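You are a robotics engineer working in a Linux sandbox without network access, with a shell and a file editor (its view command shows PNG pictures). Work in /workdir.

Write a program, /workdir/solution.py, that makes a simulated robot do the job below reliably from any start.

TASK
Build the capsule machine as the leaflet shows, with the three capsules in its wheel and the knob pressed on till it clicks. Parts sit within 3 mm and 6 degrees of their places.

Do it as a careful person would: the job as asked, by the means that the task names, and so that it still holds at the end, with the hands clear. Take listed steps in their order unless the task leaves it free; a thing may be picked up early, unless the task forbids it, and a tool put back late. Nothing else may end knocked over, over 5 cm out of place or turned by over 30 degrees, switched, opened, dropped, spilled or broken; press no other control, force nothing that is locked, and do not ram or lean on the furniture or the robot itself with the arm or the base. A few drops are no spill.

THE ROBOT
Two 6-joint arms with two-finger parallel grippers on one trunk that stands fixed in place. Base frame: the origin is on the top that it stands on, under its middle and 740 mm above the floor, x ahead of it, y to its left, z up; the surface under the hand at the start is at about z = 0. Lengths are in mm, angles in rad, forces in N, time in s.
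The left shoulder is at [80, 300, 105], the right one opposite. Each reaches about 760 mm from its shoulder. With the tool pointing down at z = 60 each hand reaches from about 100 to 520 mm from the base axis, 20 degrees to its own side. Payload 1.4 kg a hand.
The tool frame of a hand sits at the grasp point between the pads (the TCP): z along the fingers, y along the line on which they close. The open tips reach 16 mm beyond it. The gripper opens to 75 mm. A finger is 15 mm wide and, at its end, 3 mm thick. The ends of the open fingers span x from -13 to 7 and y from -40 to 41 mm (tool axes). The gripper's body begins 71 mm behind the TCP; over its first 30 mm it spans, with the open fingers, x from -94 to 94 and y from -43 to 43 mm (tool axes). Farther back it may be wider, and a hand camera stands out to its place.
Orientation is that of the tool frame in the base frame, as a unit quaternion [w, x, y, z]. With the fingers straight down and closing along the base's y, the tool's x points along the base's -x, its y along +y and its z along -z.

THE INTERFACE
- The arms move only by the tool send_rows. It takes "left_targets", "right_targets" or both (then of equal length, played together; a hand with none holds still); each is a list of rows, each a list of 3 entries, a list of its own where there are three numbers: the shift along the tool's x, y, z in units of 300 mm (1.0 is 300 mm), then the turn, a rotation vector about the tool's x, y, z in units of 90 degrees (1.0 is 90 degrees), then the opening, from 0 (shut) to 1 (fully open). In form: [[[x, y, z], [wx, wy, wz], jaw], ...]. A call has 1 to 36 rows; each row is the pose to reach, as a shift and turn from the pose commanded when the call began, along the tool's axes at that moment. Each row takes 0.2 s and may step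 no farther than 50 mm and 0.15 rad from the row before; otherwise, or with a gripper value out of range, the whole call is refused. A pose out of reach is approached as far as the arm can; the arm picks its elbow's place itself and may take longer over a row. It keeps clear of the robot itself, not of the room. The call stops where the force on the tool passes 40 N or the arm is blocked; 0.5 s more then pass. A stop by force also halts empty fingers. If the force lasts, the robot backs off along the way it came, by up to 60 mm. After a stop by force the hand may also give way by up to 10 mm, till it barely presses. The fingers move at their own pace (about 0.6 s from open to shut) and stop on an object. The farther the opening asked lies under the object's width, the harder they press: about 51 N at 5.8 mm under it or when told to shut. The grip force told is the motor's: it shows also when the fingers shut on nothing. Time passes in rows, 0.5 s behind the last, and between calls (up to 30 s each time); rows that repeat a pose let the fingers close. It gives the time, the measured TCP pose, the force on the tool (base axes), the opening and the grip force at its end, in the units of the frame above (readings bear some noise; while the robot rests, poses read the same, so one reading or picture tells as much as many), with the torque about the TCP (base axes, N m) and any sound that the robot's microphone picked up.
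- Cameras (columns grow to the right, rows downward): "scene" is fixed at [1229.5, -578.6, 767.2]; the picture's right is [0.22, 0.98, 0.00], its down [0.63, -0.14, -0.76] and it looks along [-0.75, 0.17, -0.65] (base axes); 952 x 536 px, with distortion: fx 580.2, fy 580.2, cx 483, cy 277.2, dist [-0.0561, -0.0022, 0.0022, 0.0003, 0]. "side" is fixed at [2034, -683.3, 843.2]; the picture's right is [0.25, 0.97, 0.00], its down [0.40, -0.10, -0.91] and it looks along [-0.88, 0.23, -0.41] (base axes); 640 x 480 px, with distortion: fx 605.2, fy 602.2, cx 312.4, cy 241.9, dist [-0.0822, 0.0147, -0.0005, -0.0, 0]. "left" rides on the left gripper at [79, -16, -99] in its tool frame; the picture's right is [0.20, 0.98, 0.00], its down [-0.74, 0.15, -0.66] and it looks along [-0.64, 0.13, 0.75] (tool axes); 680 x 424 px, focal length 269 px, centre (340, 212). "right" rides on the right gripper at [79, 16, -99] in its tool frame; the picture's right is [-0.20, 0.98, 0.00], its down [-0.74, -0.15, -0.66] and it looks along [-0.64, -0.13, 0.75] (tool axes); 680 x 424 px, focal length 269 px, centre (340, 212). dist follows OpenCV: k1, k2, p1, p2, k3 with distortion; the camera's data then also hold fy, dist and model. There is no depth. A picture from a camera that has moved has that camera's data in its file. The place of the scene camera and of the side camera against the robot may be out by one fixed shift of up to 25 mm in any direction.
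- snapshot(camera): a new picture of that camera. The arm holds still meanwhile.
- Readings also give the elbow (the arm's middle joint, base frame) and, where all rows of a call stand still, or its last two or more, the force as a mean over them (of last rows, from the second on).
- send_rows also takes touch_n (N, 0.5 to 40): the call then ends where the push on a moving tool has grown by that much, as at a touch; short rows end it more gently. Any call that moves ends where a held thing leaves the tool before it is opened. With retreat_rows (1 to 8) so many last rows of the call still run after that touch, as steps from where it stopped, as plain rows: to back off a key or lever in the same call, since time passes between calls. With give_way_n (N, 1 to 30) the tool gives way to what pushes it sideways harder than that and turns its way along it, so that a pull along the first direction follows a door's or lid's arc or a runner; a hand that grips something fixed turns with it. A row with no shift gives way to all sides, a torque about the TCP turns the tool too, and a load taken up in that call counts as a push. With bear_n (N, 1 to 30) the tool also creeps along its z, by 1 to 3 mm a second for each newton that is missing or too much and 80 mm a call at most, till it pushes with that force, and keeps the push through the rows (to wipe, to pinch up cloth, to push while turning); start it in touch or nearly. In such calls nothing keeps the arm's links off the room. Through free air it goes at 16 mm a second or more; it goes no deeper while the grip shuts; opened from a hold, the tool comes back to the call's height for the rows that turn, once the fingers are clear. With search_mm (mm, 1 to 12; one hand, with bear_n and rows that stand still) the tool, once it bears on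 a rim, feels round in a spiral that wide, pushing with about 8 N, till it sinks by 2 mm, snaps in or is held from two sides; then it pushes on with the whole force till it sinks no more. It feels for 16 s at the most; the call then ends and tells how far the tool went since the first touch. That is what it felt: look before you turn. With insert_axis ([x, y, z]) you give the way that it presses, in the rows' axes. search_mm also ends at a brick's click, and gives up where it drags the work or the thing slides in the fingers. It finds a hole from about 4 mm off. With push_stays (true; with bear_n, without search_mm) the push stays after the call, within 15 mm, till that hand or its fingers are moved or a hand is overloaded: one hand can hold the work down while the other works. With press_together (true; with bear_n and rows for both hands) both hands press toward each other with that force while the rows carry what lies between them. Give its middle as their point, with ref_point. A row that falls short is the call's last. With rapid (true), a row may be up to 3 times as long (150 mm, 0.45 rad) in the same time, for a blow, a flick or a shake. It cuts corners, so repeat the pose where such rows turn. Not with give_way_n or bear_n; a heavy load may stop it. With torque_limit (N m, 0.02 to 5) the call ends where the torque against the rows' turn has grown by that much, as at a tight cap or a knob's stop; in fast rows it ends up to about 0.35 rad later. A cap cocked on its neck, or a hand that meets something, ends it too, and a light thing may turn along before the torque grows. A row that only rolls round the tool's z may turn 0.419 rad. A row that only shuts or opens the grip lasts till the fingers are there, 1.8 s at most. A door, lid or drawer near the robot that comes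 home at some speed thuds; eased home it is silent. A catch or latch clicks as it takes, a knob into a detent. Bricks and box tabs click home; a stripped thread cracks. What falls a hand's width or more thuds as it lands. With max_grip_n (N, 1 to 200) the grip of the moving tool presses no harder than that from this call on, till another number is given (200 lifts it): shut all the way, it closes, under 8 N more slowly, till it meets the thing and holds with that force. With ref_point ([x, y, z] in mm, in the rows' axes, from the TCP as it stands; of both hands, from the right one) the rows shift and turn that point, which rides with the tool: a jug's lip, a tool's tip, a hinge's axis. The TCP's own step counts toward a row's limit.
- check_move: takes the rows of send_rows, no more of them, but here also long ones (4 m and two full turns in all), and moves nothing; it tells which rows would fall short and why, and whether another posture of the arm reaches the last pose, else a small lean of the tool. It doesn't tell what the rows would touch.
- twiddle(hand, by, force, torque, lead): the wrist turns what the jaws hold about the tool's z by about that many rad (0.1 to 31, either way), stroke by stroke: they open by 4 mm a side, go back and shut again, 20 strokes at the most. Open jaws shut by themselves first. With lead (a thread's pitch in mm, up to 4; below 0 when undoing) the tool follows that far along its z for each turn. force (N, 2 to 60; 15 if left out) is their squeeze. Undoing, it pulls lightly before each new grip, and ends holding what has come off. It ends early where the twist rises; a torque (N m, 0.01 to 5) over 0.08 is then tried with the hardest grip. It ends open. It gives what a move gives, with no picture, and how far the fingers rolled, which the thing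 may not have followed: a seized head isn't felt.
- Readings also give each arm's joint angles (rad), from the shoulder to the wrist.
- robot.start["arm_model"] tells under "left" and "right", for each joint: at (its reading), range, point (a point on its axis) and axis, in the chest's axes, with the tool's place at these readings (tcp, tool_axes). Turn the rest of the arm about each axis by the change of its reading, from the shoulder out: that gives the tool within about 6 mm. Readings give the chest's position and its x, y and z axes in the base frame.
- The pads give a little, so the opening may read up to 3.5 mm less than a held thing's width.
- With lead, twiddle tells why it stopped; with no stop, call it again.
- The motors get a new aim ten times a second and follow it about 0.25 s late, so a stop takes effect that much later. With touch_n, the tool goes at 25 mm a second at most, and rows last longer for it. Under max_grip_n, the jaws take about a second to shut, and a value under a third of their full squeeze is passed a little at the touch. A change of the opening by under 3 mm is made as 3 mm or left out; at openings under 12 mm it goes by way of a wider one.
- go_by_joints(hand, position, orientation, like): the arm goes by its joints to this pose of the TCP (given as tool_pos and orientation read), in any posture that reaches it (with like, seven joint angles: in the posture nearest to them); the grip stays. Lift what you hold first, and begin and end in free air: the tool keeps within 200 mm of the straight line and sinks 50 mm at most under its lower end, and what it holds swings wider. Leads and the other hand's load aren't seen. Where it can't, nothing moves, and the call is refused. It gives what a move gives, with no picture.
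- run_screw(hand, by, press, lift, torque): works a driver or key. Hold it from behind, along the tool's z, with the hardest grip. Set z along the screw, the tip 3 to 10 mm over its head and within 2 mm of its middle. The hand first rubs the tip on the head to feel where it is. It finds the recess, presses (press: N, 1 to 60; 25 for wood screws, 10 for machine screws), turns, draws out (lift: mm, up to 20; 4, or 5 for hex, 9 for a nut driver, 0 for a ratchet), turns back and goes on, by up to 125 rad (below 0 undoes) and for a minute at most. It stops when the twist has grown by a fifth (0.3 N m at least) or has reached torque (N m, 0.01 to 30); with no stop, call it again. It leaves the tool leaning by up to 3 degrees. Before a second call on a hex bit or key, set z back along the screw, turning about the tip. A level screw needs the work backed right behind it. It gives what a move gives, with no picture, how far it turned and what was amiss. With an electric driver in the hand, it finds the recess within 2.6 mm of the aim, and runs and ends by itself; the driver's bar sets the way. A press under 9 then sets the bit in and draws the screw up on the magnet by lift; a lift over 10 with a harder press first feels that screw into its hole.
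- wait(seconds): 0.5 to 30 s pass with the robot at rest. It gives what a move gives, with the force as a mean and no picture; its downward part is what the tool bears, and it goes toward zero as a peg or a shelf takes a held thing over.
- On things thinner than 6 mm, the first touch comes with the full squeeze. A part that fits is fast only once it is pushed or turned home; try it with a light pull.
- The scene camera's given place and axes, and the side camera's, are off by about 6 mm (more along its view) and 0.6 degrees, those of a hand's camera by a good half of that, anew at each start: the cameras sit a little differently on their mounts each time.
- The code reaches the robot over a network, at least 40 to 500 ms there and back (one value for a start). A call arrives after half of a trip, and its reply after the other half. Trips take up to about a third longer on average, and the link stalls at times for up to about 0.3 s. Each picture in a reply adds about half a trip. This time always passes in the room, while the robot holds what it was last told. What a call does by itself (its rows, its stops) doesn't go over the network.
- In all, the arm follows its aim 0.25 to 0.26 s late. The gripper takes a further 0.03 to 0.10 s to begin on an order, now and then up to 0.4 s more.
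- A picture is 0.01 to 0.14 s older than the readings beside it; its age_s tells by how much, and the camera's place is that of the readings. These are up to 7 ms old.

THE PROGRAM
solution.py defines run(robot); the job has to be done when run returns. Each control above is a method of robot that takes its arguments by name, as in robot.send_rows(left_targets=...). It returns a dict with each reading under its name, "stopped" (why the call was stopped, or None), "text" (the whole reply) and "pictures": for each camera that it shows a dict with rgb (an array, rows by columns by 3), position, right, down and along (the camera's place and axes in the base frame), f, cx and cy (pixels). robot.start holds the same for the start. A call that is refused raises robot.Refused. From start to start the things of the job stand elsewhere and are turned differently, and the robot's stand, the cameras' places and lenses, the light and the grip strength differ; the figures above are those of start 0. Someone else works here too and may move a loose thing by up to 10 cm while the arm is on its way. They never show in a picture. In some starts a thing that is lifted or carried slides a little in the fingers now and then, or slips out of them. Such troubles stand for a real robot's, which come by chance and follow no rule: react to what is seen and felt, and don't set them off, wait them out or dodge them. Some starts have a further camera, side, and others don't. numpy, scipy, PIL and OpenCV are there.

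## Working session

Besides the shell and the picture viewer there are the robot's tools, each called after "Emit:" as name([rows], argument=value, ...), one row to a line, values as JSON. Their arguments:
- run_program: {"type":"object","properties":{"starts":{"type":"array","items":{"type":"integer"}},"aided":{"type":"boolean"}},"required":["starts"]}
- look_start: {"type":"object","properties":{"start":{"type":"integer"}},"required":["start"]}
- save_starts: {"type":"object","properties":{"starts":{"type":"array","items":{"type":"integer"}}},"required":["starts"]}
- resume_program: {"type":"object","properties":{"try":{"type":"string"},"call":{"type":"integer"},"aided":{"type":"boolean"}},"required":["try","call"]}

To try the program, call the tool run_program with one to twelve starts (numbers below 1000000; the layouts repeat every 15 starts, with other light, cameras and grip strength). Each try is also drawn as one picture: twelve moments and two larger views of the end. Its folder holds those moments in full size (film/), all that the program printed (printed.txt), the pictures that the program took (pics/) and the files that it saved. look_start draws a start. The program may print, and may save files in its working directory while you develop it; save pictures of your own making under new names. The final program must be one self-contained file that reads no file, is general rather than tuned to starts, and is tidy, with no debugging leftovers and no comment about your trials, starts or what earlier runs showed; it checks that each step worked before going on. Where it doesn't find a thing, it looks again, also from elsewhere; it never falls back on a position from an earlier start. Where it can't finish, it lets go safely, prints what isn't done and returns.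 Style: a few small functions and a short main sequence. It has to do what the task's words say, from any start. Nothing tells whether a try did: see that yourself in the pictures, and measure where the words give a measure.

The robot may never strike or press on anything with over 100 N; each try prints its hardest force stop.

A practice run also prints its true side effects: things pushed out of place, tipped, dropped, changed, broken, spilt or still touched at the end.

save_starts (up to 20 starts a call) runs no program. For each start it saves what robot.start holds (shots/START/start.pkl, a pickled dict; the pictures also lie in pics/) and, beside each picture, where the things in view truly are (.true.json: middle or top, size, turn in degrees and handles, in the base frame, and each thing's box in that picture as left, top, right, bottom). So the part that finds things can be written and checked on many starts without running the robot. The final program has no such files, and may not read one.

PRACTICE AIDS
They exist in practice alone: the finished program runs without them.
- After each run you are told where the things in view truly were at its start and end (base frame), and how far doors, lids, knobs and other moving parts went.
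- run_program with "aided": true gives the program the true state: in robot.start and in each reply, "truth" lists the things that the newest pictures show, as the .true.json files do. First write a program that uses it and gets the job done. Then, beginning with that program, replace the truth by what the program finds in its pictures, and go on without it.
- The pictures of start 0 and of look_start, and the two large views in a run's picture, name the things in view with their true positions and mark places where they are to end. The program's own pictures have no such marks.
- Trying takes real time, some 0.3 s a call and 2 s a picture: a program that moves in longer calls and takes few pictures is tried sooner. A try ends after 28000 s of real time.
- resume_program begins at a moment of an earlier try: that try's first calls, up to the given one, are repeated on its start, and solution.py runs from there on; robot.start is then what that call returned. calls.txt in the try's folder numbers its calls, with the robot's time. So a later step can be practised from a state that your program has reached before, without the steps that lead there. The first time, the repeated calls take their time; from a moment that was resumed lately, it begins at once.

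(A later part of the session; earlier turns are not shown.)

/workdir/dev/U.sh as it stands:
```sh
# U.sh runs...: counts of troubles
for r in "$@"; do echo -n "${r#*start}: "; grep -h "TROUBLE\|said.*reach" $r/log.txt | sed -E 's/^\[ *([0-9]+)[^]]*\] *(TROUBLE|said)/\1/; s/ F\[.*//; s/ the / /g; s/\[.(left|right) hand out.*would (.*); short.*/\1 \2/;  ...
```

Emit:
run_program(starts=[188,194,182,180,185,186,191,184])

```text
start 188: the program ran to its end; ended at 1026 s after 526 calls; force stops 0; side effects: none; picture: runs/032_start188/film.png
truly, at the start (base frame, mm): machine housing middle [304.0, -184.0, 54.0], turned 130.0 degrees; capsule ramp middle [424.0, -63.0, 20.0], turned 73.0 degrees; catch cup middle [367.0, 3.0, 14.0], turned -55.0 degrees; deck plate middle [418.0, -381.0, 14.0], turned -29.0 degrees; dosing wheel middle [553.0, -608.0, 59.0], turned 102.0 degrees; prize capsule middle [660.0, -389.0, 15.0], turned -113.0 degrees; prize capsule middle [480.0, -514.0, 15.0], turned -63.0 degrees; prize capsule middle [713.0, -475.0, 15.0], turned -101.0 degrees; grooved post middle [119.0, 96.0, 47.0], turned 163.0 degrees; window pane middle [207.0, -22.0, 52.0], turned 136.0 degrees; grooved post middle [204.0, 111.0, 47.0], turned 146.0 degrees; window pane middle [173.0, -58.0, 52.0], turned 136.0 degrees; grooved post middle [12.0, -147.0, 47.0], turned 172.0 degrees; window pane middle [138.0, -94.0, 52.0], turned 136.0 degrees; grooved post middle [-46.0, -71.0, 47.0], turned 141.0 degrees; window pane middle [103.0, -130.0, 52.0], turned 136.0 degrees
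truly, at the end (base frame, mm): machine housing middle [304.0, -184.0, 54.0], turned 130.0 degrees; capsule ramp middle [315.0, -175.0, 30.0], turned 130.0 degrees; catch cup middle [363.0, -135.0, 20.0], turned 130.0 degrees; deck plate middle [281.0, -204.0, 86.0], turned 130.0 degrees; dosing wheel middle [281.0, -204.0, 139.0], turned 130.0 degrees; prize capsule middle [735.0, -392.0, 15.0], turned -112.0 degrees; prize capsule middle [254.0, -225.0, 95.0], turned 5.0 degrees; prize capsule middle [303.0, -229.0, 95.0], turned -65.0 degrees; grooved post middle [119.0, 96.0, 47.0], turned 163.0 degrees; window pane middle [207.0, -22.0, 52.0], turned 136.0 degrees; grooved post middle [204.0, 111.0, 47.0], turned 146.0 degrees; window pane middle [173.0, -58.0, 52.0], turned 136.0 degrees; grooved post middle [12.0, -147.0, 47.0], turned 172.0 degrees; window pane middle [138.0, -94.0, 52.0], turned 136.0 degrees; grooved post middle [-46.0, -71.0, 47.0], turned 141.0 degrees; window pane middle [103.0, -130.0, 52.0], turned 136.0 degrees
Stopped: no grip brings the capsule to its place
Not in place: lid, knob, capsule, post, post, post, post, pane, pane, pane, pane

start 194: the program ran to its end; ended at 1863 s after 1276 calls; force stops 0; side effects: none; picture: runs/032_start194/film.png
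truly, at the start (base frame, mm): machine housing middle [375.0, -269.0, 54.0], turned 146.0 degrees; capsule ramp middle [446.0, -74.0, 20.0], turned 106.0 degrees; catch cup middle [317.0, 84.0, 14.0], turned 144.0 degrees; deck plate middle [489.0, -456.0, 14.0], turned 136.0 degrees; dosing wheel middle [644.0, -656.0, 59.0], turned 168.0 degrees; prize capsule middle [522.0, -604.0, 15.0], turned 159.0 degrees; prize capsule middle [594.0, -536.0, 15.0], turned -166.0 degrees; prize capsule middle [729.0, -578.0, 15.0], turned -93.0 degrees; grooved post middle [203.0, 12.0, 47.0], turned 140.0 degrees; window pane middle [290.0, -81.0, 52.0], turned 127.0 degrees; grooved post middle [162.0, -7.0, 47.0], turned 142.0 degrees; window pane middle [250.0, -111.0, 52.0], turned 127.0 degrees; grooved post middle [60.0, -170.0, 47.0], turned 130.0 degrees; window pane middle [210.0, -141.0, 52.0], turned 127.0 degrees; grooved post middle [65.0, -103.0, 47.0], turned 157.0 degrees; window pane middle [170.0, -171.0, 52.0], turned 127.0 degrees
truly, at the end (base frame, mm): machine housing middle [375.0, -269.0, 54.0], turned 146.0 degrees; capsule ramp middle [383.0, -257.0, 30.0], turned 146.0 degrees; catch cup middle [418.0, -204.0, 20.0], turned 146.0 degrees; deck plate middle [358.0, -293.0, 86.0], turned 146.0 degrees; dosing wheel middle [359.0, -294.0, 139.0], turned -124.0 degrees; prize capsule middle [339.0, -319.0, 95.0], turned -119.0 degrees; prize capsule middle [330.0, -275.0, 95.0], turned -164.0 degrees; prize capsule middle [386.0, -312.0, 95.0], turned -100.0 degrees; grooved post middle [453.0, -275.0, 127.0], turned 56.0 degrees; window pane middle [321.0, -351.0, 122.0], turned 146.0 degrees; grooved post middle [264.0, -312.0, 127.0],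 turned 54.0 degrees; window pane middle [397.0, -238.0, 122.0], turned 146.0 degrees; grooved post middle [378.0, -388.0, 127.0], turned 56.0 degrees; window pane middle [303.0, -256.0, 122.0], turned 56.0 degrees; grooved post middle [340.0, -199.0, 127.0], turned 148.0 degrees; window pane middle [415.0, -332.0, 122.0], turned 56.0 degrees
The capsule machine is built.

start 182: the program ran to its end; ended at 2016 s after 1391 calls; force stops 0; side effects: none; picture: runs/032_start182/film.png
truly, at the start (base frame, mm): machine housing middle [386.0, -255.0, 54.0], turned 133.0 degrees; capsule ramp middle [307.0, -19.0, 20.0], turned 142.0 degrees; catch cup middle [273.0, 64.0, 14.0], turned -92.0 degrees; deck plate middle [492.0, -480.0, 14.0], turned 49.0 degrees; dosing wheel middle [685.0, -668.0, 59.0], turned 43.0 degrees; prize capsule middle [700.0, -503.0, 15.0], turned 178.0 degrees; prize capsule middle [764.0, -571.0, 15.0], turned -140.0 degrees; prize capsule middle [764.0, -398.0, 15.0], turned -149.0 degrees; grooved post middle [203.0, 6.0, 47.0], turned 119.0 degrees; window pane middle [279.0, -95.0, 52.0], turned 135.0 degrees; grooved post middle [74.0, -118.0, 47.0], turned 147.0 degrees; window pane middle [244.0, -131.0, 52.0], turned 135.0 degrees; grooved post middle [151.0, -27.0, 47.0], turned 127.0 degrees; window pane middle [209.0, -166.0, 52.0], turned 135.0 degrees; grooved post middle [33.0, -181.0, 47.0], turned 124.0 degrees; window pane middle [173.0, -202.0, 52.0], turned 135.0 degrees
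truly, at the end (base frame, mm): machine housing middle [386.0, -255.0, 54.0], turned 133.0 degrees; capsule ramp middle [397.0, -246.0, 30.0], turned 132.0 degrees; catch cup middle [443.0, -204.0, 20.0], turned 133.0 degrees; deck plate middle [364.0, -276.0, 86.0], turned 133.0 degrees; dosing wheel middle [365.0, -276.0, 139.0], turned 45.0 degrees; prize capsule middle [339.0, -299.0, 95.0], turned -165.0 degrees; prize capsule middle [386.0, -301.0, 95.0], turned -164.0 degrees; prize capsule middle [335.0, -260.0, 95.0], turned 155.0 degrees; grooved post middle [360.0, -372.0, 127.0], turned 44.0 degrees; window pane middle [414.0, -230.0, 122.0], turned 133.0 degrees; grooved post middle [460.0, -280.0, 127.0], turned 132.0 degrees; window pane middle [410.0, -325.0, 122.0], turned -138.0 degrees; grooved post middle [268.0, -272.0, 127.0], turned 133.0 degrees; window pane middle [319.0, -225.0, 122.0], turned -138.0 degrees; grooved post middle [368.0, -180.0, 127.0], turned -138.0 degrees; window pane middle [314.0, -322.0, 122.0], turned 133.0 degrees
The capsule machine is built.

start 180: the program ran to its end; ended at 2065 s after 1254 calls; force stops 0; side effects: none; picture: runs/032_start180/film.png
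truly, at the start (base frame, mm): machine housing middle [387.0, -268.0, 54.0], turned 128.0 degrees; capsule ramp middle [225.0, 69.0, 20.0], turned 54.0 degrees; catch cup middle [462.0, -70.0, 14.0], turned 179.0 degrees; deck plate middle [480.0, -472.0, 14.0], turned 147.0 degrees; dosing wheel middle [656.0, -582.0, 59.0], turned -69.0 degrees; prize capsule middle [792.0, -395.0, 15.0], turned -92.0 degrees; prize capsule middle [710.0, -485.0, 15.0], turned -36.0 degrees; prize capsule middle [793.0, -553.0, 15.0], turned 169.0 degrees; grooved post middle [133.0, -150.0, 47.0], turned 100.0 degrees; window pane middle [337.0, -57.0, 52.0], turned 134.0 degrees; grooved post middle [141.0, 37.0, 47.0], turned 122.0 degrees; window pane middle [301.0, -92.0, 52.0], turned 134.0 degrees; grooved post middle [62.0, -103.0, 47.0], turned 127.0 degrees; window pane middle [266.0, -127.0, 52.0], turned 134.0 degrees; grooved post middle [216.0, -16.0, 47.0], turned 140.0 degrees; window pane middle [230.0, -161.0, 52.0], turned 134.0 degrees
truly, at the end (base frame, mm): machine housing middle [388.0, -268.0, 54.0], turned 128.0 degrees; capsule ramp middle [398.0, -260.0, 30.0], turned 128.0 degrees; catch cup middle [448.0, -221.0, 20.0], turned 129.0 degrees; deck plate middle [364.0, -287.0, 86.0], turned 128.0 degrees; dosing wheel middle [364.0, -287.0, 139.0], turned -51.0 degrees; prize capsule middle [391.0, -310.0, 94.0], turned 132.0 degrees; prize capsule middle [338.0, -307.0, 95.0], turned 2.0 degrees; prize capsule middle [344.0, -260.0, 95.0], turned 142.0 degrees; grooved post middle [375.0, -191.0, 127.0], turned 128.0 degrees; window pane middle [311.0, -329.0, 122.0], turned 128.0 degrees; grooved post middle [353.0, -383.0, 127.0], turned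 -52.0 degrees; window pane middle [417.0, -245.0, 122.0], turned 128.0 degrees; grooved post middle [268.0, -276.0, 127.0], turned 38.0 degrees; window pane middle [407.0, -340.0, 122.0], turned -141.0 degrees; grooved post middle [459.0, -298.0, 127.0], turned 129.0 degrees; window pane middle [322.0, -233.0, 122.0], turned -142.0 degrees
The capsule machine is built.

start 185: the program ran to its end; ended at 2345 s after 1310 calls; force stops 0; side effects: none; picture: runs/032_start185/film.png
truly, at the start (base frame, mm): machine housing middle [410.0, -244.0, 54.0], turned 129.0 degrees; capsule ramp middle [188.0, 103.0, 20.0], turned -45.0 degrees; catch cup middle [318.0, 1.0, 14.0], turned 124.0 degrees; deck plate middle [517.0, -451.0, 14.0], turned 147.0 degrees; dosing wheel middle [701.0, -627.0, 59.0], turned 106.0 degrees; prize capsule middle [690.0, -461.0, 15.0], turned 32.0 degrees; prize capsule middle [754.0, -491.0, 15.0], turned -168.0 degrees; prize capsule middle [549.0, -613.0, 15.0], turned -13.0 degrees; grooved post middle [149.0, -33.0, 47.0], turned 96.0 degrees; window pane middle [237.0, -106.0, 52.0], turned 137.0 degrees; grooved post middle [124.0, 11.0, 47.0], turned 167.0 degrees; window pane middle [203.0, -142.0, 52.0], turned 137.0 degrees; grooved post middle [51.0, -117.0, 47.0], turned 119.0 degrees; window pane middle [169.0, -179.0, 52.0], turned 137.0 degrees; grooved post middle [79.0, -81.0, 47.0], turned 136.0 degrees; window pane middle [134.0, -215.0, 52.0], turned 137.0 degrees
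truly, at the end (base frame, mm): machine housing middle [410.0, -244.0, 54.0], turned 129.0 degrees; capsule ramp middle [421.0, -235.0, 30.0], turned 129.0 degrees; catch cup middle [469.0, -196.0, 20.0], turned 129.0 degrees; deck plate middle [386.0, -264.0, 86.0], turned 129.0 degrees; dosing wheel middle [387.0, -264.0, 139.0], turned 128.0 degrees; prize capsule middle [400.0, -298.0, 95.0], turned 58.0 degrees; prize capsule middle [364.0, -238.0, 95.0], turned 175.0 degrees; prize capsule middle [359.0, -284.0, 95.0], turned 53.0 degrees; grooved post middle [377.0, -359.0, 127.0], turned -49.0 degrees; window pane middle [429.0, -316.0, 122.0], turned -141.0 degrees; grooved post middle [397.0, -168.0, 127.0], turned 129.0 degrees; window pane middle [343.0, -211.0, 122.0], turned -141.0 degrees; grooved post middle [291.0, -254.0, 127.0], turned 129.0 degrees; window pane middle [334.0, -307.0, 122.0], turned 129.0 degrees; grooved post middle [482.0, -273.0, 127.0], turned 129.0 degrees; window pane middle [440.0, -221.0, 122.0], turned -51.0 degrees
The capsule machine is built.

start 186: the program ran to its end; ended at 1805 s after 1112 calls; force stops 0; side effects: none; picture: runs/032_start186/film.png
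truly, at the start (base frame, mm): machine housing middle [408.0, -230.0, 54.0], turned 140.0 degrees; capsule ramp middle [340.0, -41.0, 20.0], turned 151.0 degrees; catch cup middle [207.0, 82.0, 14.0], turned -138.0 degrees; deck plate middle [502.0, -441.0, 14.0], turned 133.0 degrees; dosing wheel middle [648.0, -659.0, 59.0], turned -91.0 degrees; prize capsule middle [729.0, -432.0, 15.0], turned 101.0 degrees; prize capsule middle [463.0, -568.0, 15.0], turned -141.0 degrees; prize capsule middle [549.0, -587.0, 15.0], turned -113.0 degrees; grooved post middle [261.0, -22.0, 47.0], turned 143.0 degrees; window pane middle [253.0, -92.0, 52.0], turned 140.0 degrees; grooved post middle [90.0, 13.0, 47.0], turned 133.0 degrees; window pane middle [221.0, -130.0, 52.0], turned 140.0 degrees; grooved post middle [35.0, -149.0, 47.0], turned 141.0 degrees; window pane middle [188.0, -169.0, 52.0], turned 140.0 degrees; grooved post middle [135.0, 46.0, 47.0], turned 120.0 degrees; window pane middle [156.0, -207.0, 52.0], turned 140.0 degrees
truly, at the end (base frame, mm): machine housing middle [408.0, -230.0, 54.0], turned 140.0 degrees; capsule ramp middle [417.0, -219.0, 30.0], turned 140.0 degrees; catch cup middle [458.0, -171.0, 20.0], turned 140.0 degrees; deck plate middle [388.0, -253.0, 86.0], turned 140.0 degrees; dosing wheel middle [388.0, -254.0, 139.0], turned -40.0 degrees; prize capsule middle [408.0, -281.0, 95.0], turned -17.0 degrees; prize capsule middle [368.0, -228.0, 95.0], turned -160.0 degrees; prize capsule middle [367.0, -278.0, 95.0], turned -43.0 degrees; grooved post middle [293.0, -261.0, 127.0], turned 140.0 degrees; window pane middle [441.0, -297.0, 122.0], turned -130.0 degrees; grooved post middle [396.0, -349.0, 127.0],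 turned -40.0 degrees; window pane middle [432.0, -201.0, 122.0], turned 140.0 degrees; grooved post middle [381.0, -157.0, 127.0], turned 140.0 degrees; window pane middle [345.0, -305.0, 122.0], turned 140.0 degrees; grooved post middle [485.0, -246.0, 127.0], turned -40.0 degrees; window pane middle [337.0, -210.0, 122.0], turned -130.0 degrees
The capsule machine is built.

start 191: the program ran to its end; ended at 1742 s after 1149 calls; force stops 0; side effects: none; picture: runs/032_start191/film.png
truly, at the start (base frame, mm): machine housing middle [439.0, -226.0, 54.0], turned -44.0 degrees; capsule ramp middle [279.0, -384.0, 20.0], turned 3.0 degrees; catch cup middle [265.0, 90.0, 14.0], turned -14.0 degrees; deck plate middle [506.0, -433.0, 14.0], turned 141.0 degrees; dosing wheel middle [729.0, -448.0, 59.0], turned 39.0 degrees; prize capsule middle [816.0, -386.0, 15.0], turned 8.0 degrees; prize capsule middle [617.0, -561.0, 15.0], turned 172.0 degrees; prize capsule middle [529.0, -591.0, 15.0], turned -89.0 degrees; grooved post middle [147.0, -46.0, 47.0], turned 125.0 degrees; window pane middle [294.0, -70.0, 52.0], turned 144.0 degrees; grooved post middle [194.0, 109.0, 47.0], turned 140.0 degrees; window pane middle [265.0, -111.0, 52.0], turned 144.0 degrees; grooved post middle [33.0, -183.0, 47.0], turned 120.0 degrees; window pane middle [235.0, -151.0, 52.0], turned 144.0 degrees; grooved post middle [137.0, 13.0, 47.0], turned 172.0 degrees; window pane middle [206.0, -192.0, 52.0], turned 144.0 degrees
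truly, at the end (base frame, mm): machine housing middle [439.0, -226.0, 54.0], turned -44.0 degrees; capsule ramp middle [429.0, -236.0, 30.0], turned -43.0 degrees; catch cup middle [386.0, -282.0, 20.0], turned -43.0 degrees; deck plate middle [459.0, -204.0, 86.0], turned -44.0 degrees; dosing wheel middle [460.0, -204.0, 139.0], turned 46.0 degrees; prize capsule middle [483.0, -226.0, 95.0], turned 54.0 degrees; prize capsule middle [434.0, -181.0, 95.0], turned 178.0 degrees; prize capsule middle [481.0, -180.0, 95.0], turned -7.0 degrees; grooved post middle [556.0, -202.0, 127.0], turned 139.0 degrees; window pane middle [411.0, -158.0, 122.0], turned -134.0 degrees; grooved post middle [363.0, -207.0, 127.0], turned 137.0 degrees; window pane middle [509.0, -252.0, 122.0], turned -134.0 degrees; grooved post middle [457.0, -109.0, 127.0], turned -134.0 degrees; window pane middle [506.0, -155.0, 122.0], turned 136.0 degrees; grooved post middle [461.0, -301.0, 127.0], turned 136.0 degrees; window pane middle [413.0, -254.0, 122.0], turned 136.0 degrees
The capsule machine is built.

start 184: the program ran to its end; ended at 2187 s after 1166 calls; force stops 0; side effects: none; picture: runs/032_start184/film.png
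truly, at the start (base frame, mm): machine housing middle [405.0, -261.0, 54.0], turned 136.0 degrees; capsule ramp middle [377.0, -68.0, 20.0], turned -118.0 degrees; catch cup middle [522.0, -142.0, 14.0], turned -155.0 degrees; deck plate middle [488.0, -458.0, 14.0], turned -138.0 degrees; dosing wheel middle [593.0, -649.0, 59.0], turned -160.0 degrees; prize capsule middle [569.0, -191.0, 15.0], turned -135.0 degrees; prize capsule middle [664.0, -486.0, 15.0], turned -143.0 degrees; prize capsule middle [725.0, -429.0, 15.0], turned -152.0 degrees; grooved post middle [278.0, -46.0, 47.0], turned 95.0 degrees; window pane middle [264.0, -127.0, 52.0], turned 143.0 degrees; grooved post middle [96.0, 19.0, 47.0], turned 166.0 degrees; window pane middle [234.0, -166.0, 52.0], turned 143.0 degrees; grooved post middle [157.0, 0.0, 47.0], turned 152.0 degrees; window pane middle [204.0, -206.0, 52.0], turned 143.0 degrees; grooved post middle [110.0, -68.0, 47.0], turned 153.0 degrees; window pane middle [173.0, -246.0, 52.0], turned 143.0 degrees
truly, at the end (base frame, mm): machine housing middle [405.0, -261.0, 54.0], turned 136.0 degrees; capsule ramp middle [415.0, -252.0, 30.0], turned 136.0 degrees; catch cup middle [459.0, -207.0, 20.0], turned 136.0 degrees; deck plate middle [384.0, -283.0, 86.0], turned 136.0 degrees; dosing wheel middle [385.0, -284.0, 139.0], turned -135.0 degrees; prize capsule middle [360.0, -260.0, 95.0], turned -96.0 degrees; prize capsule middle [362.0, -308.0, 95.0], turned -95.0 degrees; prize capsule middle [407.0, -309.0, 94.0], turned 82.0 degrees; grooved post middle [385.0, -379.0, 127.0], turned 46.0 degrees; window pane middle [432.0, -235.0, 122.0], turned 136.0 degrees; grooved post middle [481.0, -282.0, 127.0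], turned -44.0 degrees; window pane middle [432.0, -331.0, 122.0], turned -135.0 degrees; grooved post middle [288.0, -284.0, 127.0], turned 46.0 degrees; window pane middle [336.0, -236.0, 122.0], turned -135.0 degrees; grooved post middle [383.0, -187.0, 127.0], turned 139.0 degrees; window pane middle [337.0, -332.0, 122.0], turned 136.0 degrees
The capsule machine is built.
```

```bash
cd /workdir && bash dev/U.sh runs/032_* 2>&1 | cut -c1-260; grep -h "ADVANCE\|PLAN\|TROUBLE\|find " runs/032_start188/log.txt | cut -c1-140 | tail -40
```

```text
180:  pane has swung in fingers: 273; housing has moved: 327;
182:  deck is not where it was: 78; knob is not where it was: 366; no place to look from for right arm: 368 369 370;
184: 
185:  knob is not where it was: 354;
186:  right hand has lost its load: 99;
188:  capsule is not where it was: 128; no grip brings capsule to its place: 146 149 152 155 158+;
191:  right hand has lost its load: 15 292; left meet robot's body: 175 175 175 175 176++++; right meet other arm: 230 232; go_by_joints was refused: 230 232;
194:  cup is not where it was: 11;
[ 20 c 71 t 159 cpu 31] PLAN cup right merit 45 tilt 0 grip [ 0.  0. 29.] to housing 0.0 -107.0 6.0 0.0 0.0 0.0
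[ 34 c117 t 230 cpu 36] ADVANCE ramp
[ 35 c118 t 230 cpu 37] PLAN ramp right merit 33 tilt 24 grip [ 0.  2. 25.] to housing 0.0 -44.7 10.0 0.0 0.0 0.0
[ 51 c179 t 326 cpu 41] ADVANCE deck
[ 52 c180 t 326 cpu 42] PLAN deck right merit 53 tilt 8 grip [ 0.  1. 25.] to housing 0.0 0.0 72.0 0.0 0.0 0.0
[ 66 c227 t 411 cpu 48] ADVANCE wheel
[ 67 c228 t 411 cpu 59] RAKEPLAN capsule2 r 677 merit 100 tilt 88 z 104 from [ 723. -507.] to [ 495. -419.] r 433
[ 72 c254 t 468 cpu 60] ADVANCE wheel
[ 73 c255 t 468 cpu 67] RAKEPLAN capsule2 r 677 merit 83 tilt 89 z 103 from [ 724. -507.] to [ 495. -419.] r 433
[ 86 c292 t 531 cpu 70] ADVANCE wheel
[ 87 c293 t 531 cpu 73] PLAN wheel right merit 43 tilt 89 grip [  0.   0. 103.] to table 596.8 -483.4 0.0 0.0 0.0 0.0
[ 94 c316 t 570 cpu 74] ADVANCE wheel
[ 95 c317 t 570 cpu 76] PLAN wheel right merit 52 tilt 40 grip [  0.   0. 104.] to housing 0.0 0.0 80.0 -0.0 -0.0 -90.0
[109 c366 t 647 cpu 80] ADVANCE capsule
[110 c367 t 647 cpu 84] PLAN capsule2 right merit 31 tilt 24 grip [-0. -4. 23.] to housing -34.0 0.0 110.0 -0.0 -0.0 -135.0
[126 c411 t 723 cpu 88] ADVANCE capsule
[127 c412 t 723 cpu 91] PLAN capsule1 right merit 43 tilt 40 grip [-5.  3. 21.] to housing 34.0 0.0 110.0 -0.0 -0.0 -120.0
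[128 c419 t 749 cpu 91] TROUBLE the capsule is not where it was
[128 c424 t 762 cpu 91] ADVANCE capsule
[131 c429 t 772 cpu 93] find capsule1 True 736.0 -392.2 -1.3 0.0 0.0 37.8
[131 c429 t 772 cpu 95] PLAN capsule0 right merit 45 tilt 24 grip [-4.  0. 23.] to housing 0.0 34.0 110.0 -0.0 -0.0 -90.0
[145 c472 t 844 cpu 99] ADVANCE capsule
[146 c473 t 844 cpu104] TROUBLE no grip brings the capsule to its place
[146 c479 t 874 cpu104] ADVANCE capsule
[149 c484 t 884 cpu106] find capsule1 True 736.2 -392.2 -0.9 -0.0 0.0 -21.3
[149 c484 t 884 cpu111] TROUBLE no grip brings the capsule to its place
[149 c489 t 904 cpu111] ADVANCE capsule
[152 c494 t 914 cpu112] find capsule1 False 
[152 c494 t 914 cpu113] find capsule1 True 730.2 -391.8 -12.2 0.0 0.0 18.3
[152 c494 t 914 cpu117] TROUBLE no grip brings the capsule to its place
[152 c499 t 936 cpu118] ADVANCE capsule
[155 c504 t 947 cpu119] find capsule1 False 
[155 c504 t 947 cpu119] find capsule1 True 730.7 -391.9 -11.1 0.0 0.0 24.9
[155 c504 t 947 cpu124] TROUBLE no grip brings the capsule to its place
[155 c509 t 969 cpu125] ADVANCE capsule
[158 c514 t 979 cpu126] find capsule1 True 736.3 -392.1 -0.8 0.0 0.0 29.6
[158 c514 t 979 cpu131] TROUBLE no grip brings the capsule to its place
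[158 c519 t1000 cpu131] ADVANCE capsule
[161 c524 t1011 cpu133] find capsule1 True 736.8 -392.1 0.2 0.0 0.0 14.7
[161 c524 t1011 cpu137] TROUBLE no grip brings the capsule to its place
```

```bash
cd /workdir && cat dev/src/g_plan.py
```

```text
# ---------------------------------------------------------------- keeping clear

FAR = 40
PARK = dict(right=np.array([-0.8, -0.3, 1.0, 1.2, 0, 0]), left=np.array([0.2, -0.3, 1.3, 1.2, 0, 0]))


def gaps(points, radii, things, far=FAR):
    """The gap between each ball and the nearest of the things, up to `far`."""
    gap, radii = np.full(len(points), far, np.float32), np.broadcast_to(radii, len(points))
    for shape, T in things:
        corners = carry(T, shape.bounds.corners)
        near = np.arange(len(points))
        for k in (2, 0, 1):
            off = np.abs(points[near, k] - corners[:, k].mean()) - radii[near]
            near = near[off < np.ptp(corners[:, k]) / 2 + far]
        local = carry(inv(T).astype(np.float32), points[near])
        gap[near] = np.minimum(gap[near], np.min([b.distance(local) for b in shape.blocks], 0) - radii[near])
    return gap


def elbow_room(count):
    """For an arm's balls: the further room that the robot keeps between its elbow and the other arm."""
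    return 45 * (np.abs(np.arange(count) - 8.5) < 2)


def clearance(scene, arm, q, opening=None, skip=(), load=None, floor=0, far=FAR):
    """The least gap between the arm at these readings, with its load, and all else; a skipped arm counts as parked."""
    links = arm.links(q.reshape(-1, 6))
    centres, radii = arm.outline(links, opening, load)
    radii = radii + np.select([np.arange(len(radii)) < n for n in (LINKS, LINKS + len(PALM_BALLS))], [8, 3])
    upper = carry(inv(links[:, 1]), centres[:, LINKS:]) - 132 * Z
    upper[..., 2] = np.maximum(np.abs(upper[..., 2]) - 132, 0)
    least = np.minimum((norm(upper, axis=2) - radii[LINKS:]).min(1) - 40,
                       (centres[:, LINKS:, 2] - radii[LINKS:]).min(1) - floor)
    centres, radii = centres[:, 4:], radii[4:]
    points, sizes = centres.reshape(-1, 3).astype(np.float32), np.tile(radii, len(links)).astype(np.float32)
    feet = [(SHAPES['foot'], a.foot.local) for a in scene.arms.values()]
    gap = gaps(points, sizes, scene.obstacles(arm.held, *skip) + feet, far)
    gap = np.minimum(gap, (points - TABLE[:3, 3]) @ TABLE[:3, 1] - WALL - sizes)
    other, sizes = scene.other(arm), sizes + np.tile(elbow_room(len(radii) + 4)[4:], len(links))
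    for posture in [PARK[other.hand]] if other in skip else [other.q, *other.claims]:
        others, reach = other.outline(other.links(posture))
        reach = reach + elbow_room(len(reach))
        near = np.nonzero(((points > others.min(0) - 170) & (points < others.max(0) + 170)).all(1))[0]
        gap[near] = np.minimum(gap[near], (cdist(points[near], others[::2]) - reach[::2]).min(1) - sizes[near] - 15)
    return np.minimum(np.minimum(least, gap.reshape(len(links), -1).min(1)).reshape(q.shape[:-1]), arm.trunk_gap(q) + 2)


def way_out(scene, arm):
    """A short straight way, as steep as can be, on which the hand gets clear without coming nearer to anything."""
    ways, lengths = unit(RANDOM.normal(0, 1, (150, 3)) + Z), np.arange(0, 90, 6)
    q = arm.solve(pose(ways[:, None] * lengths[:, None]) @ arm.tool.world)
    gap = clearance(scene, arm, q, skip=[scene.other(arm)], load=arm.held)
    free = np.cumprod((slack(q) > min(0.03, slack(arm.q) - 0.005)) & (gap > min(gap[0, 0] - 1, 3)), axis=1) > 0
    worth = np.minimum(gap, 20) + 60 * np.minimum(slack(q), 0.1) + 4 * ways[:, 2:] - 0.03 * lengths
    k, end = np.unravel_index(np.where(free, worth, -np.inf).argmax(), worth.shape)
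    return q[k, :end + 1]


def curve(start, bends, goal, count):
    """Points along cubic curves, one for each pair of control points."""
    t = np.linspace(0, 1, count)[:, None]
    return ((1 - t) ** 3 * start + 3 * t * (1 - t) ** 2 * bends[..., :1, :]
            + 3 * t ** 2 * (1 - t) * bends[..., 1:, :] + t ** 3 * goal)


def route(scene, arm, goal):
    """Joint angles along a way to the goal that stays clear of everything."""
    def gap(q):
        return clearance(scene, arm, q, load=arm.held, floor=scene.unseen_height(), far=32 + doubt)

    def shortfall(path):
        tips = chain(path)[..., 6, :3, 3]
        away = norm(tips - np.moveaxis(tips[:, [0, -1], None], 1, 0), axis=3)
        wanted = np.minimum((ends + away * np.where(ends < 0, 0.8, 0.4)).min(0), 30 + doubt)
        needed = np.minimum(ends - 2 + away * np.where(ends < 0, 0.4, 0.15), 10 + np.minimum(0.15 * away, doubt)).min(0)
        gaps_along = gap(path)
        beyond = np.maximum(np.minimum(0.05, slack(path[:, [0, -1]]).min()) - slack(path), 0) * 300
        return np.maximum(wanted - gaps_along, 0) + beyond, np.maximum(needed - gaps_along, 0) + beyond

    def cost(bends):
        path = curve(arm.q, bends, goal, 26)
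        tight, hit = shortfall(path)
        length = norm(np.diff(path, axis=1) * [1.5, 1.5, 1.2, 0.7, 0.6, 0.4], axis=2).sum(1)
        heights = chain(path)[..., 6, 2, 3]
        lofty = np.maximum(heights - np.linspace(heights[:, 0], heights[:, -1], 26, axis=1), 0).mean(1)
        return (tight.max(1) + 2 * tight.mean(1) + 5 * hit.max(1) + 4 * (length - norm(goal - arm.q))
                + lofty / (8 if arm.held else 30))

    doubt = scene.doubt(arm)
    ends = gap(np.array([arm.q, goal]))[:, None, None]
    straight = np.linspace(arm.q, goal, 4)[None, 1:3]
    for wide in (0.3, 0.6, 1):
        raised = straight - RANDOM.exponential(wide, (16, 2, 6)) * [0, 0.7, 0.5, 0.3, 0, 0]
        bends = straight if cost(straight)[0] < 4 else np.vstack([straight, raised])
        path = curve(arm.q, evolve(cost, bends, wide, int(6 + 14 * wide), 20, enough=9), goal, 80)
        if shortfall(path[None])[1].max() < 1:
            return path
    raise Trouble(f'no clear way for the {arm.hand} arm')


def viewpoint(scene, arm, target, distance, rise, heading=None):
    """Joint angles at which the arm's camera sees the target from about this distance and elevation."""
    yaw, tip, roll, far, nod = RANDOM.uniform(-1, 1, (5, 6000))
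    eyes = (about(Z, yaw * np.pi, target) @ about(Y, np.pi / 2 + rise + 0.6 * tip) @ about(Z, roll * np.pi)
            @ up(-distance * 1.8 ** far) @ about(X, 0.15 * nod - 0.3))
    q = arm.solve(eyes @ inv(arm.eye.local))
    cost = np.abs(far) + 0.7 * np.abs(tip) + 0.1 * norm(q - arm.q, axis=1) + 0.3 * np.abs(q[:, 4])
    if heading is not None:
        cost += 1 - np.cos(yaw * np.pi - heading)
    best = np.argsort(cost + 100 * (slack(q) < 0.1))[:min(300, (slack(q) >= 0.1).sum())]
    if len(best):
        doubt = scene.doubt(arm)
        gap = clearance(scene, arm, q[best], load=arm.held, floor=scene.unseen_height(), far=FAR + doubt) - doubt
        centres, radii = scene.other(arm).outline()
        sight = np.linspace(eyes[best, :3, 3], target, 12)[:-3].reshape(-1, 3)
        hidden = (cdist(sight, centres) < radii + 15).any(1).reshape(-1, len(best)).any(0)
        k = (cost[best] + hidden + (FAR - gap) / 25 + 100 * (gap < 20)).argmin()
        if gap[k] >= 20:
            return q[best[k]]
    raise Trouble(f'no place to look from for the {arm.hand} arm')


# ---------------------------------------------------------------- grips

ALL_ROUND = np.arange(24) * 15 * DEG
Pinch = namedtuple('Pinch', 'xs zs pad yaws width opening force weight', defaults=[200, 0.3])
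PINCHES = dict(
    cup=Pinch([0], [21], 8, QUARTERS[1::2], 54, 73, 25),
    ramp=Pinch([0], [20], 6, QUARTERS[1::2], 44, 64),
    deck=Pinch([0], [19], 6, ALL_ROUND, 23.4, 50, weight=1.7),
    wheel=Pinch([0], [104, 90], 0, ALL_ROUND, 15.8, 45, weight=0.6),
    capsule=Pinch([0], [14.5], 9, ALL_ROUND, 32, 56, 20),
    post=Pinch([0], [57, 70, 45, 33, 21], 9, mesh(QUARTERS, np.radians([0, 30, 45, 60])).sum(1), 22, 44),
    pane=Pinch([0, -20, 20, -40, 40], [66, 54, 42, 30], 0, QUARTERS[::2], 3, 22),
    lid=Pinch([0], [14], 8.5, ALL_ROUND, 31.6, 54, weight=1.9),
    knob=Pinch([0], [13], 8, ALL_ROUND, 38.4, 62))
Seat = namedtuple('Seat', 'kind frame place entry drops detour leans', defaults=[(0,), 0, (0,)])
Plan = namedtuple('Plan', 'merit arm body grip seat goal')


def symmetries(kind):
    return about(Z, np.arange(0, 360, PERIOD.get(kind, 360) or 15) * DEG)


def bulge(kind, grip):
    """How much wider a thing is in this grip than across its flats; a post may be held by its corners."""
    return (kind == 'post') * PINCHES[kind].width * (np.abs(grip[..., :2, 1]).sum(-1) - 1)


@functools.cache
def grips(kind):
    """Poses of the tool that can hold a thing, in the thing's frame, and their merits."""
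    pinch = PINCHES[kind]
    x, z, yaw, tilt = mesh(pinch.xs, pinch.zs, pinch.yaws, np.arange(-88, 89, 8) * DEG).T
    raised = 2 * np.abs(np.sin(2 * tilt)) * (kind == 'lid')
    tools = about(Z, yaw, np.c_[x, 0 * x, z + raised]) @ about(Y, np.pi - tilt) @ up(-pinch.pad)
    hand = hand_balls(pinch.opening, 1)
    points = carry(tools, hand[:, :3]).reshape(-1, 3)
    gap = gaps(points, np.tile(hand[:, 3] + 6 * (hand[:, 2] < -60), len(tools)), [(SHAPES[kind], np.eye(4))])
    free = gap.reshape(len(tools), -1).min(1) > 0
    return tools[free], -(3 * tilt ** 2 + 0.04 * np.abs(pinch.zs[0] - z) + 0.08 * np.abs(x) + bulge(kind, tools))[free]


def stand_off(shape, T, grip):
    """How far the open hand must rise from a grip to be clear above a thing that lies at T."""
    return carry(T, shape.bounds.corners)[:, 2].max() - (T @ grip)[..., 2, 3] + 28


def ease(scene, arm, body, tools, rise, opening, sway=np.eye(4)):
    """How freely the arm holds a thing at these poses of the tool and rises from them; -inf if it cannot."""
    flat = tools.reshape(-1, 4, 4)
    _, first, back = np.unique(flat.reshape(-1, 16).round(2) + 0.0, axis=0, return_index=True, return_inverse=True)
    heights = np.outer(np.broadcast_to(rise, tools.shape[:-2]).ravel()[first], [0, 0.4, 1, 1]) + [0, 0, 0, 40]
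    sways = np.array([np.eye(4), np.eye(4), sway, sway])
    q, higher = np.split(arm.solve(sways @ up(heights) @ flat[first, None]), [3], axis=1)
    room, gap = slack(q).min(1), np.zeros(len(q))
    able = (room > 0.02) & (slack(q[:, 0]) > 0.05)
    if able.any():
        gap[able] = clearance(scene, arm, q[able], opening, [body, scene.other(arm)], floor=-10).min(1)
    merit = 40 * np.minimum(room, 0.25) + 1.2 * np.minimum(gap, 14) - 2 * np.abs(q[:, 0, 4]) - 2 * (arm.side < 0)
    merit -= 12 * np.maximum(0.95 - q[..., 2].min(1), 0) + 1.5 * np.maximum(8 - gap, 0) + 150 * np.maximum(0.1 - room, 0)
    merit -= np.clip(2 - 30 * slack(higher[:, 0]), 0, 5)
    return np.where(gap > 2, merit, -np.inf)[back.ravel()].reshape(tools.shape[:-2])


def takes(scene, arm, body, T):
    """The merit of each grip for taking up a thing that lies at T; one that was tried there before counts less."""
    tools, merit = grips(body.kind)
    for tried in body.tried:
        merit = merit - 10 * np.exp(-norm(twist(inv(tried) @ T @ tools) / spread(40, 30), axis=1) ** 2)
    return merit + ease(scene, arm, body, T @ tools, stand_off(body.shape, T, tools) - 10, PINCHES[body.kind].opening)


def entries(scene, arm, body, seat, tools, drops):
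    """For each lean that a thing may have at a seat's mouth: the merit of lowering it to these poses of the tool."""
    mouth, rise = seat.frame.world @ seat.place @ up(seat.entry), np.maximum(seat.entry + 6 - drops, 24)
    return np.array([ease(scene, arm, body, tools, rise, PINCHES[body.kind].width + 8,
                          mouth @ about(X, lean * DEG) @ inv(mouth)) - 0.4 * abs(lean) for lean in seat.leans])


def puts(scene, arm, body, seat, tools):
    """For each grip: the merit of putting a thing on a seat, and the thing's pose there at which it is let go."""
    drops = np.array(seat.drops)[:, None]
    goals = seat.place @ up(drops) @ symmetries(body.kind)
    firm = (bulge(body.kind, tools) < 4) | (seat.frame is scene.table)
    merit = np.full((len(tools), *goals.shape[:2]), -np.inf)
    merit[firm] = entries(scene, arm, body, seat, seat.frame.world @ goals @ tools[firm, None, None], drops).max(0)
    merit = (merit - 0.25 * drops).reshape(len(tools), -1)
    return merit.max(1), goals.reshape(-1, 4, 4)[merit.argmax(1)]


def best_plan(arm, body, seat, tools, take, put):
    k = (take + put[0]).argmax()
    return Plan(take[k] + put[0][k], arm, body, tools[k], seat, put[1][k])


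def free_spots(scene, body):
    """Seats on which a thing can be put down for a while."""
    if body.kind == 'pane':
        taken = [pane.local[1, 3] for pane in scene.group(scene.rack)[1:]]
        return [Seat('pane', scene.rack, pose((0, y, 10)), 9) for y in SLOTS if all(abs(y - t) > 20 for t in taken)]
    spots = carry(TABLE, mesh(np.arange(-430, 510, 25), np.arange(-120, 300 - body.shape.bounds.half[0], 25), [0]))
    spots = spots[norm(spots, axis=1) > 220]
    room = gaps(spots + 5 * Z, norm(body.shape.skin[:, :2], axis=1).max() + 8, scene.obstacles(body))
    cost = np.abs(norm(spots - [60, -300, 0], axis=1) - 400) + 0.15 * norm(spots - body.world[:3, 3], axis=1)
    cost, seats = np.where(room > 0, cost - 4 * room, np.inf), []
    while len(seats) < 24 and np.isfinite(cost.min()):
        seats.append(spots[cost.argmin()])
        cost[norm(spots - seats[-1], axis=1) < 70] = np.inf
    yaws = [0] if len(PINCHES[body.kind].yaws) > 4 else np.arange(0, PERIOD.get(body.kind, 360), 30) * DEG
    stances = [*about(Z, yaws), *(about(Z, QUARTERS) @ LYING_POST if body.fallen and body.kind == 'post' else [])]
    return [Seat(body.kind, scene.table, pose(spot) @ stance, 10) for spot in seats for stance in stances]


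def share_out(plans, bodies, seats):
    """One plan for each seat, with a different thing for each, so that none of them is poor."""
    table = [[max((p for p in plans if p.body is body and p.seat is seat), key=lambda p: p.merit) for seat in seats]
             for body in bodies]
    cost = [[np.exp(-max(plan.merit, -10) / 15) for plan in row] for row in table]
    return [table[i][j] for i, j in zip(*linear_sum_assignment(cost))]


def plan_move(scene, bodies, seats):
    """The next move toward filling the seats: to the hardest of them, or to a spot for a new grip."""
    arms, tools = list(scene.arms.values()), grips(seats[0].kind)[0]
    onward = [(arm, seat, puts(scene, arm, bodies[0], seat, tools)) for arm in arms for seat in seats]
    holders = [arm for arm in arms if arm.held]
    if holders:
        starts = [(arm, arm.held, inv(arm.held.local)[None], np.full(1, 30)) for arm in holders]
        plans = [best_plan(arm, body, seat, grip, take, puts(scene, arm, body, seat, grip))
                 for arm, body, grip, take in starts for seat in seats]
    else:
        starts = [(arm, body, tools, takes(scene, arm, body, body.world)) for arm in arms for body in bodies]
        plans = [best_plan(arm, body, seat, tools, take, put)
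                 for arm, body, _, take in starts for same, seat, put in onward if same is arm]
        plans = share_out(plans, bodies, seats)
    direct = min(plans, key=lambda p: (p.merit < 24, abs(p.merit - 24)))
    if direct.merit >= 24:
        return direct
    plans = [direct]
    arm, body, grip, take = max(starts, key=lambda start: start[3].max())
    for spot in free_spots(scene, body):
        if len(plans) > 6 and max(plan.merit for plan in plans) > 24:
            break
        first = best_plan(arm, body, spot, grip, take, puts(scene, arm, body, spot, grip))
        if first.merit > 0:
            again = {a: takes(scene, a, body, spot.frame.world @ spot.place) for a in arms}
            second = max((again[a] + put[0]).max() for a, _, put in onward)
            plans.append(first._replace(merit=min(first.merit, second - 10) + 0.1 * first.merit - 4))
    best = max(plans, key=lambda p: p.merit)
    if not np.isfinite(best.merit):
        body.found = body.parent is not None
        raise Trouble(f'no grip brings the {body.kind} to its place')
    return best


def awkward(scene, body):
    """Whether a loose thing will be hard to take once the steps before its own are done."""
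    scene.foreseen = list(itertools.takewhile(lambda seat: seat.kind != body.kind, itertools.chain(*scene.steps)))
    merit = max(takes(scene, arm, body, body.world).max() for arm in scene.arms.values())
    scene.foreseen = []
    return merit < 12


def drags(scene, arm, body, things):
    """Clear ways along the table that bring a thing nearer to the arm, as motions, and their merits."""
    foot, spot = arm.foot.local[:3, 3] * [1, 1, 0], body.world[:3, 3] * [1, 1, 0]
    far, t = norm(spot - foot), np.linspace(0, 1, 14)
    ends = np.arange(430, min(far - 30, 610), 25)
    end, aside, bulge = mesh(ends, np.arange(-7, 8) * 0.06, np.arange(-2, 3) * 0.07).T[..., None]
    shifts = ((far - end) * t)[..., None] * unit(foot - spot)
    ways = about(Z, aside * t + bulge * np.sin(np.pi * t), foot) @ pose(shifts - foot)
    skin = carry(ways, carry(body.world, body.shape.skin))
    room = gaps(skin.reshape(-1, 3), 0, things).reshape(skin.shape[:3]).min(2)
    room = np.minimum(room, inside_table(carry(ways, spot[None])[..., 0, :]) - 35)
    merit = 0.4 * room[:, -1] - (0.1 * np.maximum(end - 480, 0) + 6 * np.abs(aside) + 20 * np.abs(bulge))[:, 0]
    clear = room[:, 1:].min(1) > 6
    return ways[clear], (merit + np.minimum(room.min(1), 15))[clear]


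def plan_rake(scene, arm, wheel, body):
    """A grip on the wheel, and the poses through which one of its pockets draws a thing nearer."""
    tools = inv(wheel.local)[None] if arm.held else grips('wheel')[0]
    take = np.zeros(1) if arm.held else takes(scene, arm, wheel, wheel.world) + 60 * tools[:, 2, 2]
    things, sole, plans = scene.obstacles(wheel, body), wheel.shape.skin[wheel.shape.skin[:, 2] == 0], []
    ways, worth = drags(scene, arm, body, things)
    covers = about(Z, ALL_ROUND, body.world[:3, 3] * [1, 1, 0]) @ pose((-POCKET, 0, 8 if body.kind == 'lid' else 11))
    for cover in covers if len(ways) else []:
        turned = cover @ symmetries('wheel')
        merit = take[:, None] + ease(scene, arm, wheel, turned @ tools[:, None], 30, 16)
        k, j = np.unravel_index(merit.argmax(), merit.shape)
        if np.isfinite(merit[k, j]):
            paths = ways @ turned[j]
            q = arm.solve(paths @ tools[k])
            room = gaps(carry(paths, sole).reshape(-1, 3), 0, things).reshape(len(paths), -1).min(1)
            score = np.where((room > 3) & (slack(q).min(1) > 0.05), worth + np.minimum(room, 12), -np.inf)
            for i in np.argsort(-score)[:min(20, np.isfinite(score).sum())]:
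                gap = clearance(scene, arm, q[i], 16, [wheel, body, scene.other(arm)], floor=-10).min()
                if gap > 3:
                    plans.append(Plan(merit[k, j] + score[i] + min(gap, 14), arm, wheel, tools[k], None, paths[i]))
    return max(plans, key=lambda plan: plan.merit, default=None)
```

```bash
cd /workdir && sed -n 1,135p dev/src/f_scene.py; grep -n -A12 "^def capsule\|^def wheel" dev/src/b_shapes.py | cut -c1-170
```

```text
# ---------------------------------------------------------------- the things on the table

TABLE, TABLE_HALF, WALL = about(Z, -44.5 * DEG, (295, -334, 0)), np.array([660, 365]), -330
COUNTS = dict(mast=1, housing=1, deck=1, wheel=1, lid=1, leaflet=1, ramp=1, knob=1, cup=1, capsule=3, rack=1, post=4, pane=4)
PERIOD = dict(lid=90, wheel=90, post=90, pane=180, knob=0, capsule=0)
LOOK_ALIKES = {kind: about(Z, yaws) for kind, yaws in dict(
    housing=QUARTERS, deck=QUARTERS, cup=QUARTERS, ramp=QUARTERS[::2], post=QUARTERS[:3] / 3, wheel=QUARTERS / 4).items()}
LOOK_ALIKES['rack'] = pose(mesh([0], [0, -50, 50], [0]))
LYING_POST = about(X, np.pi / 2, 11 * Z) @ up(-42)
GOOD = 0.5


def look_alikes(kind, T):
    """T and the other poses in which a thing looks nearly the same."""
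    if T[2, 2] < 0.5:
        return T @ about(Y, QUARTERS[::2], 42 * Z) @ up(-42)
    return T @ LOOK_ALIKES.get(kind, up([0]))


def inside_table(points):
    """How far points lie inside the table's edges."""
    return (TABLE_HALF - np.abs(carry(inv(TABLE), points)[..., :2])).min(-1)


def table_grid(step, margin=0):
    half = TABLE_HALF - margin
    spots = carry(TABLE, mesh(np.arange(-half[0], half[0], step), np.arange(-half[1], half[1], step), [0]))
    return spots[(spots[:, 0] > -170) & (norm(spots - [60, -300, 0], axis=1) < 900)]


def probes(group, colour, step):
    """Points of a group of shapes that show a colour."""
    pieces = [(solid, rim, T) for shape, T in group for solid, rim in zip(shape.solids, shape.rims)
              if solid.colour == colour]
    sizes = np.cumsum([np.sort(solid.half)[1:].prod() for solid, _, _ in pieces])
    inside = []
    for k in RANDOM.permutation(np.searchsorted(sizes, np.linspace(0, sizes[-1], 62)[1:-1])):
        solid, rim, T = pieces[k]
        point = rim[RANDOM.integers(len(rim)), :3]
        inset = step * (0.4 if len(solid.hulls) > 1 else RANDOM.uniform(0.1, 2))
        inside.append(carry(T, point + (solid.middle - point) * min(1, inset / norm(solid.middle - point)))[0])
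    return np.array(inside)


class Scene:
    """All things, both arms and the latest views."""

    def __init__(self, start):
        self.belief = belief = Belief()
        self.arms = {hand: Arm(belief, hand) for hand in ('right', 'left')}
        self.bodies = [Body(belief, kind) for kind, count in COUNTS.items() for _ in range(count)]
        self.housing, self.rack = self.all('housing')[0], self.all('rack')[0]
        self.table, self.steps = Frame(belief), leaflet_steps(self.housing)
        self.all('mast')[0].rest(pose(), 8, 0)
        for pane, y in zip(self.all('pane'), SLOTS):
            pane.put(self.rack, pose((0, y, 10)), spread([0.8, 0.4, 0.1], [1, 0.1, 0.3]))
            pane.found = True
        self.cameras = dict(scene=Frame(belief, None, camera_pose(start['pictures']['scene']), spread(14, 0.6)))
        for hand, arm in self.arms.items():
            arm.read(start)
            mount = inv(tool_reading(start, hand)) @ camera_pose(start['pictures'][hand])
            arm.eye.put(arm.tool, mount, spread(3, 0.35))
            self.cameras[hand] = arm.eye
        self.levels = {camera: [] for camera in self.cameras}
        self.views, self.spare, self.foreseen = [], [Frame(belief) for _ in range(8)], []

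    def all(self, kind):
        return [b for b in self.bodies if b.kind == kind]

    def known(self):
        return [b for b in self.bodies if b.known]

    def obstacles(self, *skip):
        """Shapes and poses of the things, with the parts of the foreseen steps in their seats."""
        built = {seat.kind for seat in self.foreseen}
        return ([(b.shape, b.world) for b in self.known() if b not in skip and b.kind not in built]
                + [(SHAPES[seat.kind], seat.frame.world @ seat.place) for seat in self.foreseen])

    def other(self, arm):
        return self.arms['left' if arm.hand == 'right' else 'right']

    def doubt(self, arm):
        """How far a hand may be from where it is thought to be among the things."""
        return 1.5 * np.sqrt(np.trace(self.belief.doubt(self.housing, arm.tool)[:3, :3]))

    def unseen_height(self):
        """How high things may stand that have not been found yet."""
        return max([b.shape.height for b in self.bodies if not b.known], default=0)

    def group(self, body):
        return [body] + [b for b in self.bodies if b.found and b.parent is body]

    def new_view(self, camera, picture):
        frame = self.spare.pop() if self.spare else self.views.pop(0).frame
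        frame.put(self.cameras[camera], np.eye(4), np.zeros(6))
        frame.attach(None)
        self.views.append(View(camera, picture, frame, self.arms.values()))
        self.views[-1].balance([(b.shape, b.seen_from(frame)) for b in self.known()], self.levels[camera])
        return self.views[-1]

    def match(self, view, body, shift=np.zeros(6), slip=np.eye(4)):
        group = self.group(body)
        others = view.hands + [(b.shape, b.seen_from(view.frame)) for b in self.known() if b not in group]
        return Match(view, [(b.shape, b.seen_from(body)) for b in group], others, body.seen_from(view.frame) @ slip,
                     self.belief.doubt(view.frame, body) + np.diag(shift ** 2))

    def play(self, body):
        """How far a thing may have shifted unnoticed."""
        if body.kind == 'pane':
            guided = {self.rack: spread([1, 0, 0], [1, 0, 0]), self.housing: spread([0, 0, 5], 0)}
            return guided.get(body.parent, spread([5, 0, 5], [0, 6, 0]))
        return body.free * spread(5, 6) if body.parent else body.leeway(body.local, 8, 6)

    def slips(self, body):
        """The ways in which a held thing may have slid or swung between the pads."""
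        if all(arm.held is not body for arm in self.arms.values()):
            return []
        pad = inv(body.local) @ up(PINCHES[body.kind].pad)
        swings = pad @ about(Y, np.radians([18, -18, 36, -36, 54, -54])) @ inv(pad)
        return [*up([-14, -28, -42, 14]), *(swings if body.kind != 'capsule' else [])]

    def fit(self, view, body):
        """Refine a thing's pose from a view; tell whether it is there, or None if the view cannot tell."""
        if body.parent is self.rack:
            self.fit(view, self.rack)
        match = self.match(view, body)
        if match.doubtful:
            shift = self.play(body)
            others = [(self.match(view, body, shift, slip), slip) for slip in [np.eye(4), *self.slips(body)]]
            worth = [m.score - (0.5 * np.count_nonzero(shift) + 2 * (k > 0)) / m.count if m.count > 0.6 * match.count else 0
                     for k, (m, _) in enumerate(others)]
            if max(worth) > max(match.score + 0.06, 0.6):
                match, slip = others[np.argmax(worth)]
120:def wheel_shape():
121-    rim = (lathe([(55.3, 0), (55.3, 21)], sides=40), lathe([(52, -1), (52, 21.01)], sides=40))
122-    spokes = [carry(about(Z, a + np.pi / 4), box(-53, 53, -1.7, 1.7, 0, 21)) for a in QUARTERS[:2]]
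123-    hub, shaft = lathe([(16, 0), (16, 25)]), lathe([(7.9, 25), (7.9, 115), (5.7, 118)])
124-    return Shape(('purple', *rim), *[('purple', s) for s in (*spokes, hub, shaft)],
125-                 obstacle=[rim[0], hub, shaft])
126-
127-
128-def ramp_shape():
129-    sides = [prism(s * 22, s * 19.2, [(-34, 0), (-34, 25.4), (34, 39.5), (34, 0)]) for s in (-1, 1)]
130-    floor = [prism(-22, 22, [(y, 0), (y, z), (-13, 15.5), (-13, 0)]) for y, z in ((-34, 7.4), (34, 23.3))]
131-    return Shape(*[('orange', s) for s in sides + floor])
132-
```

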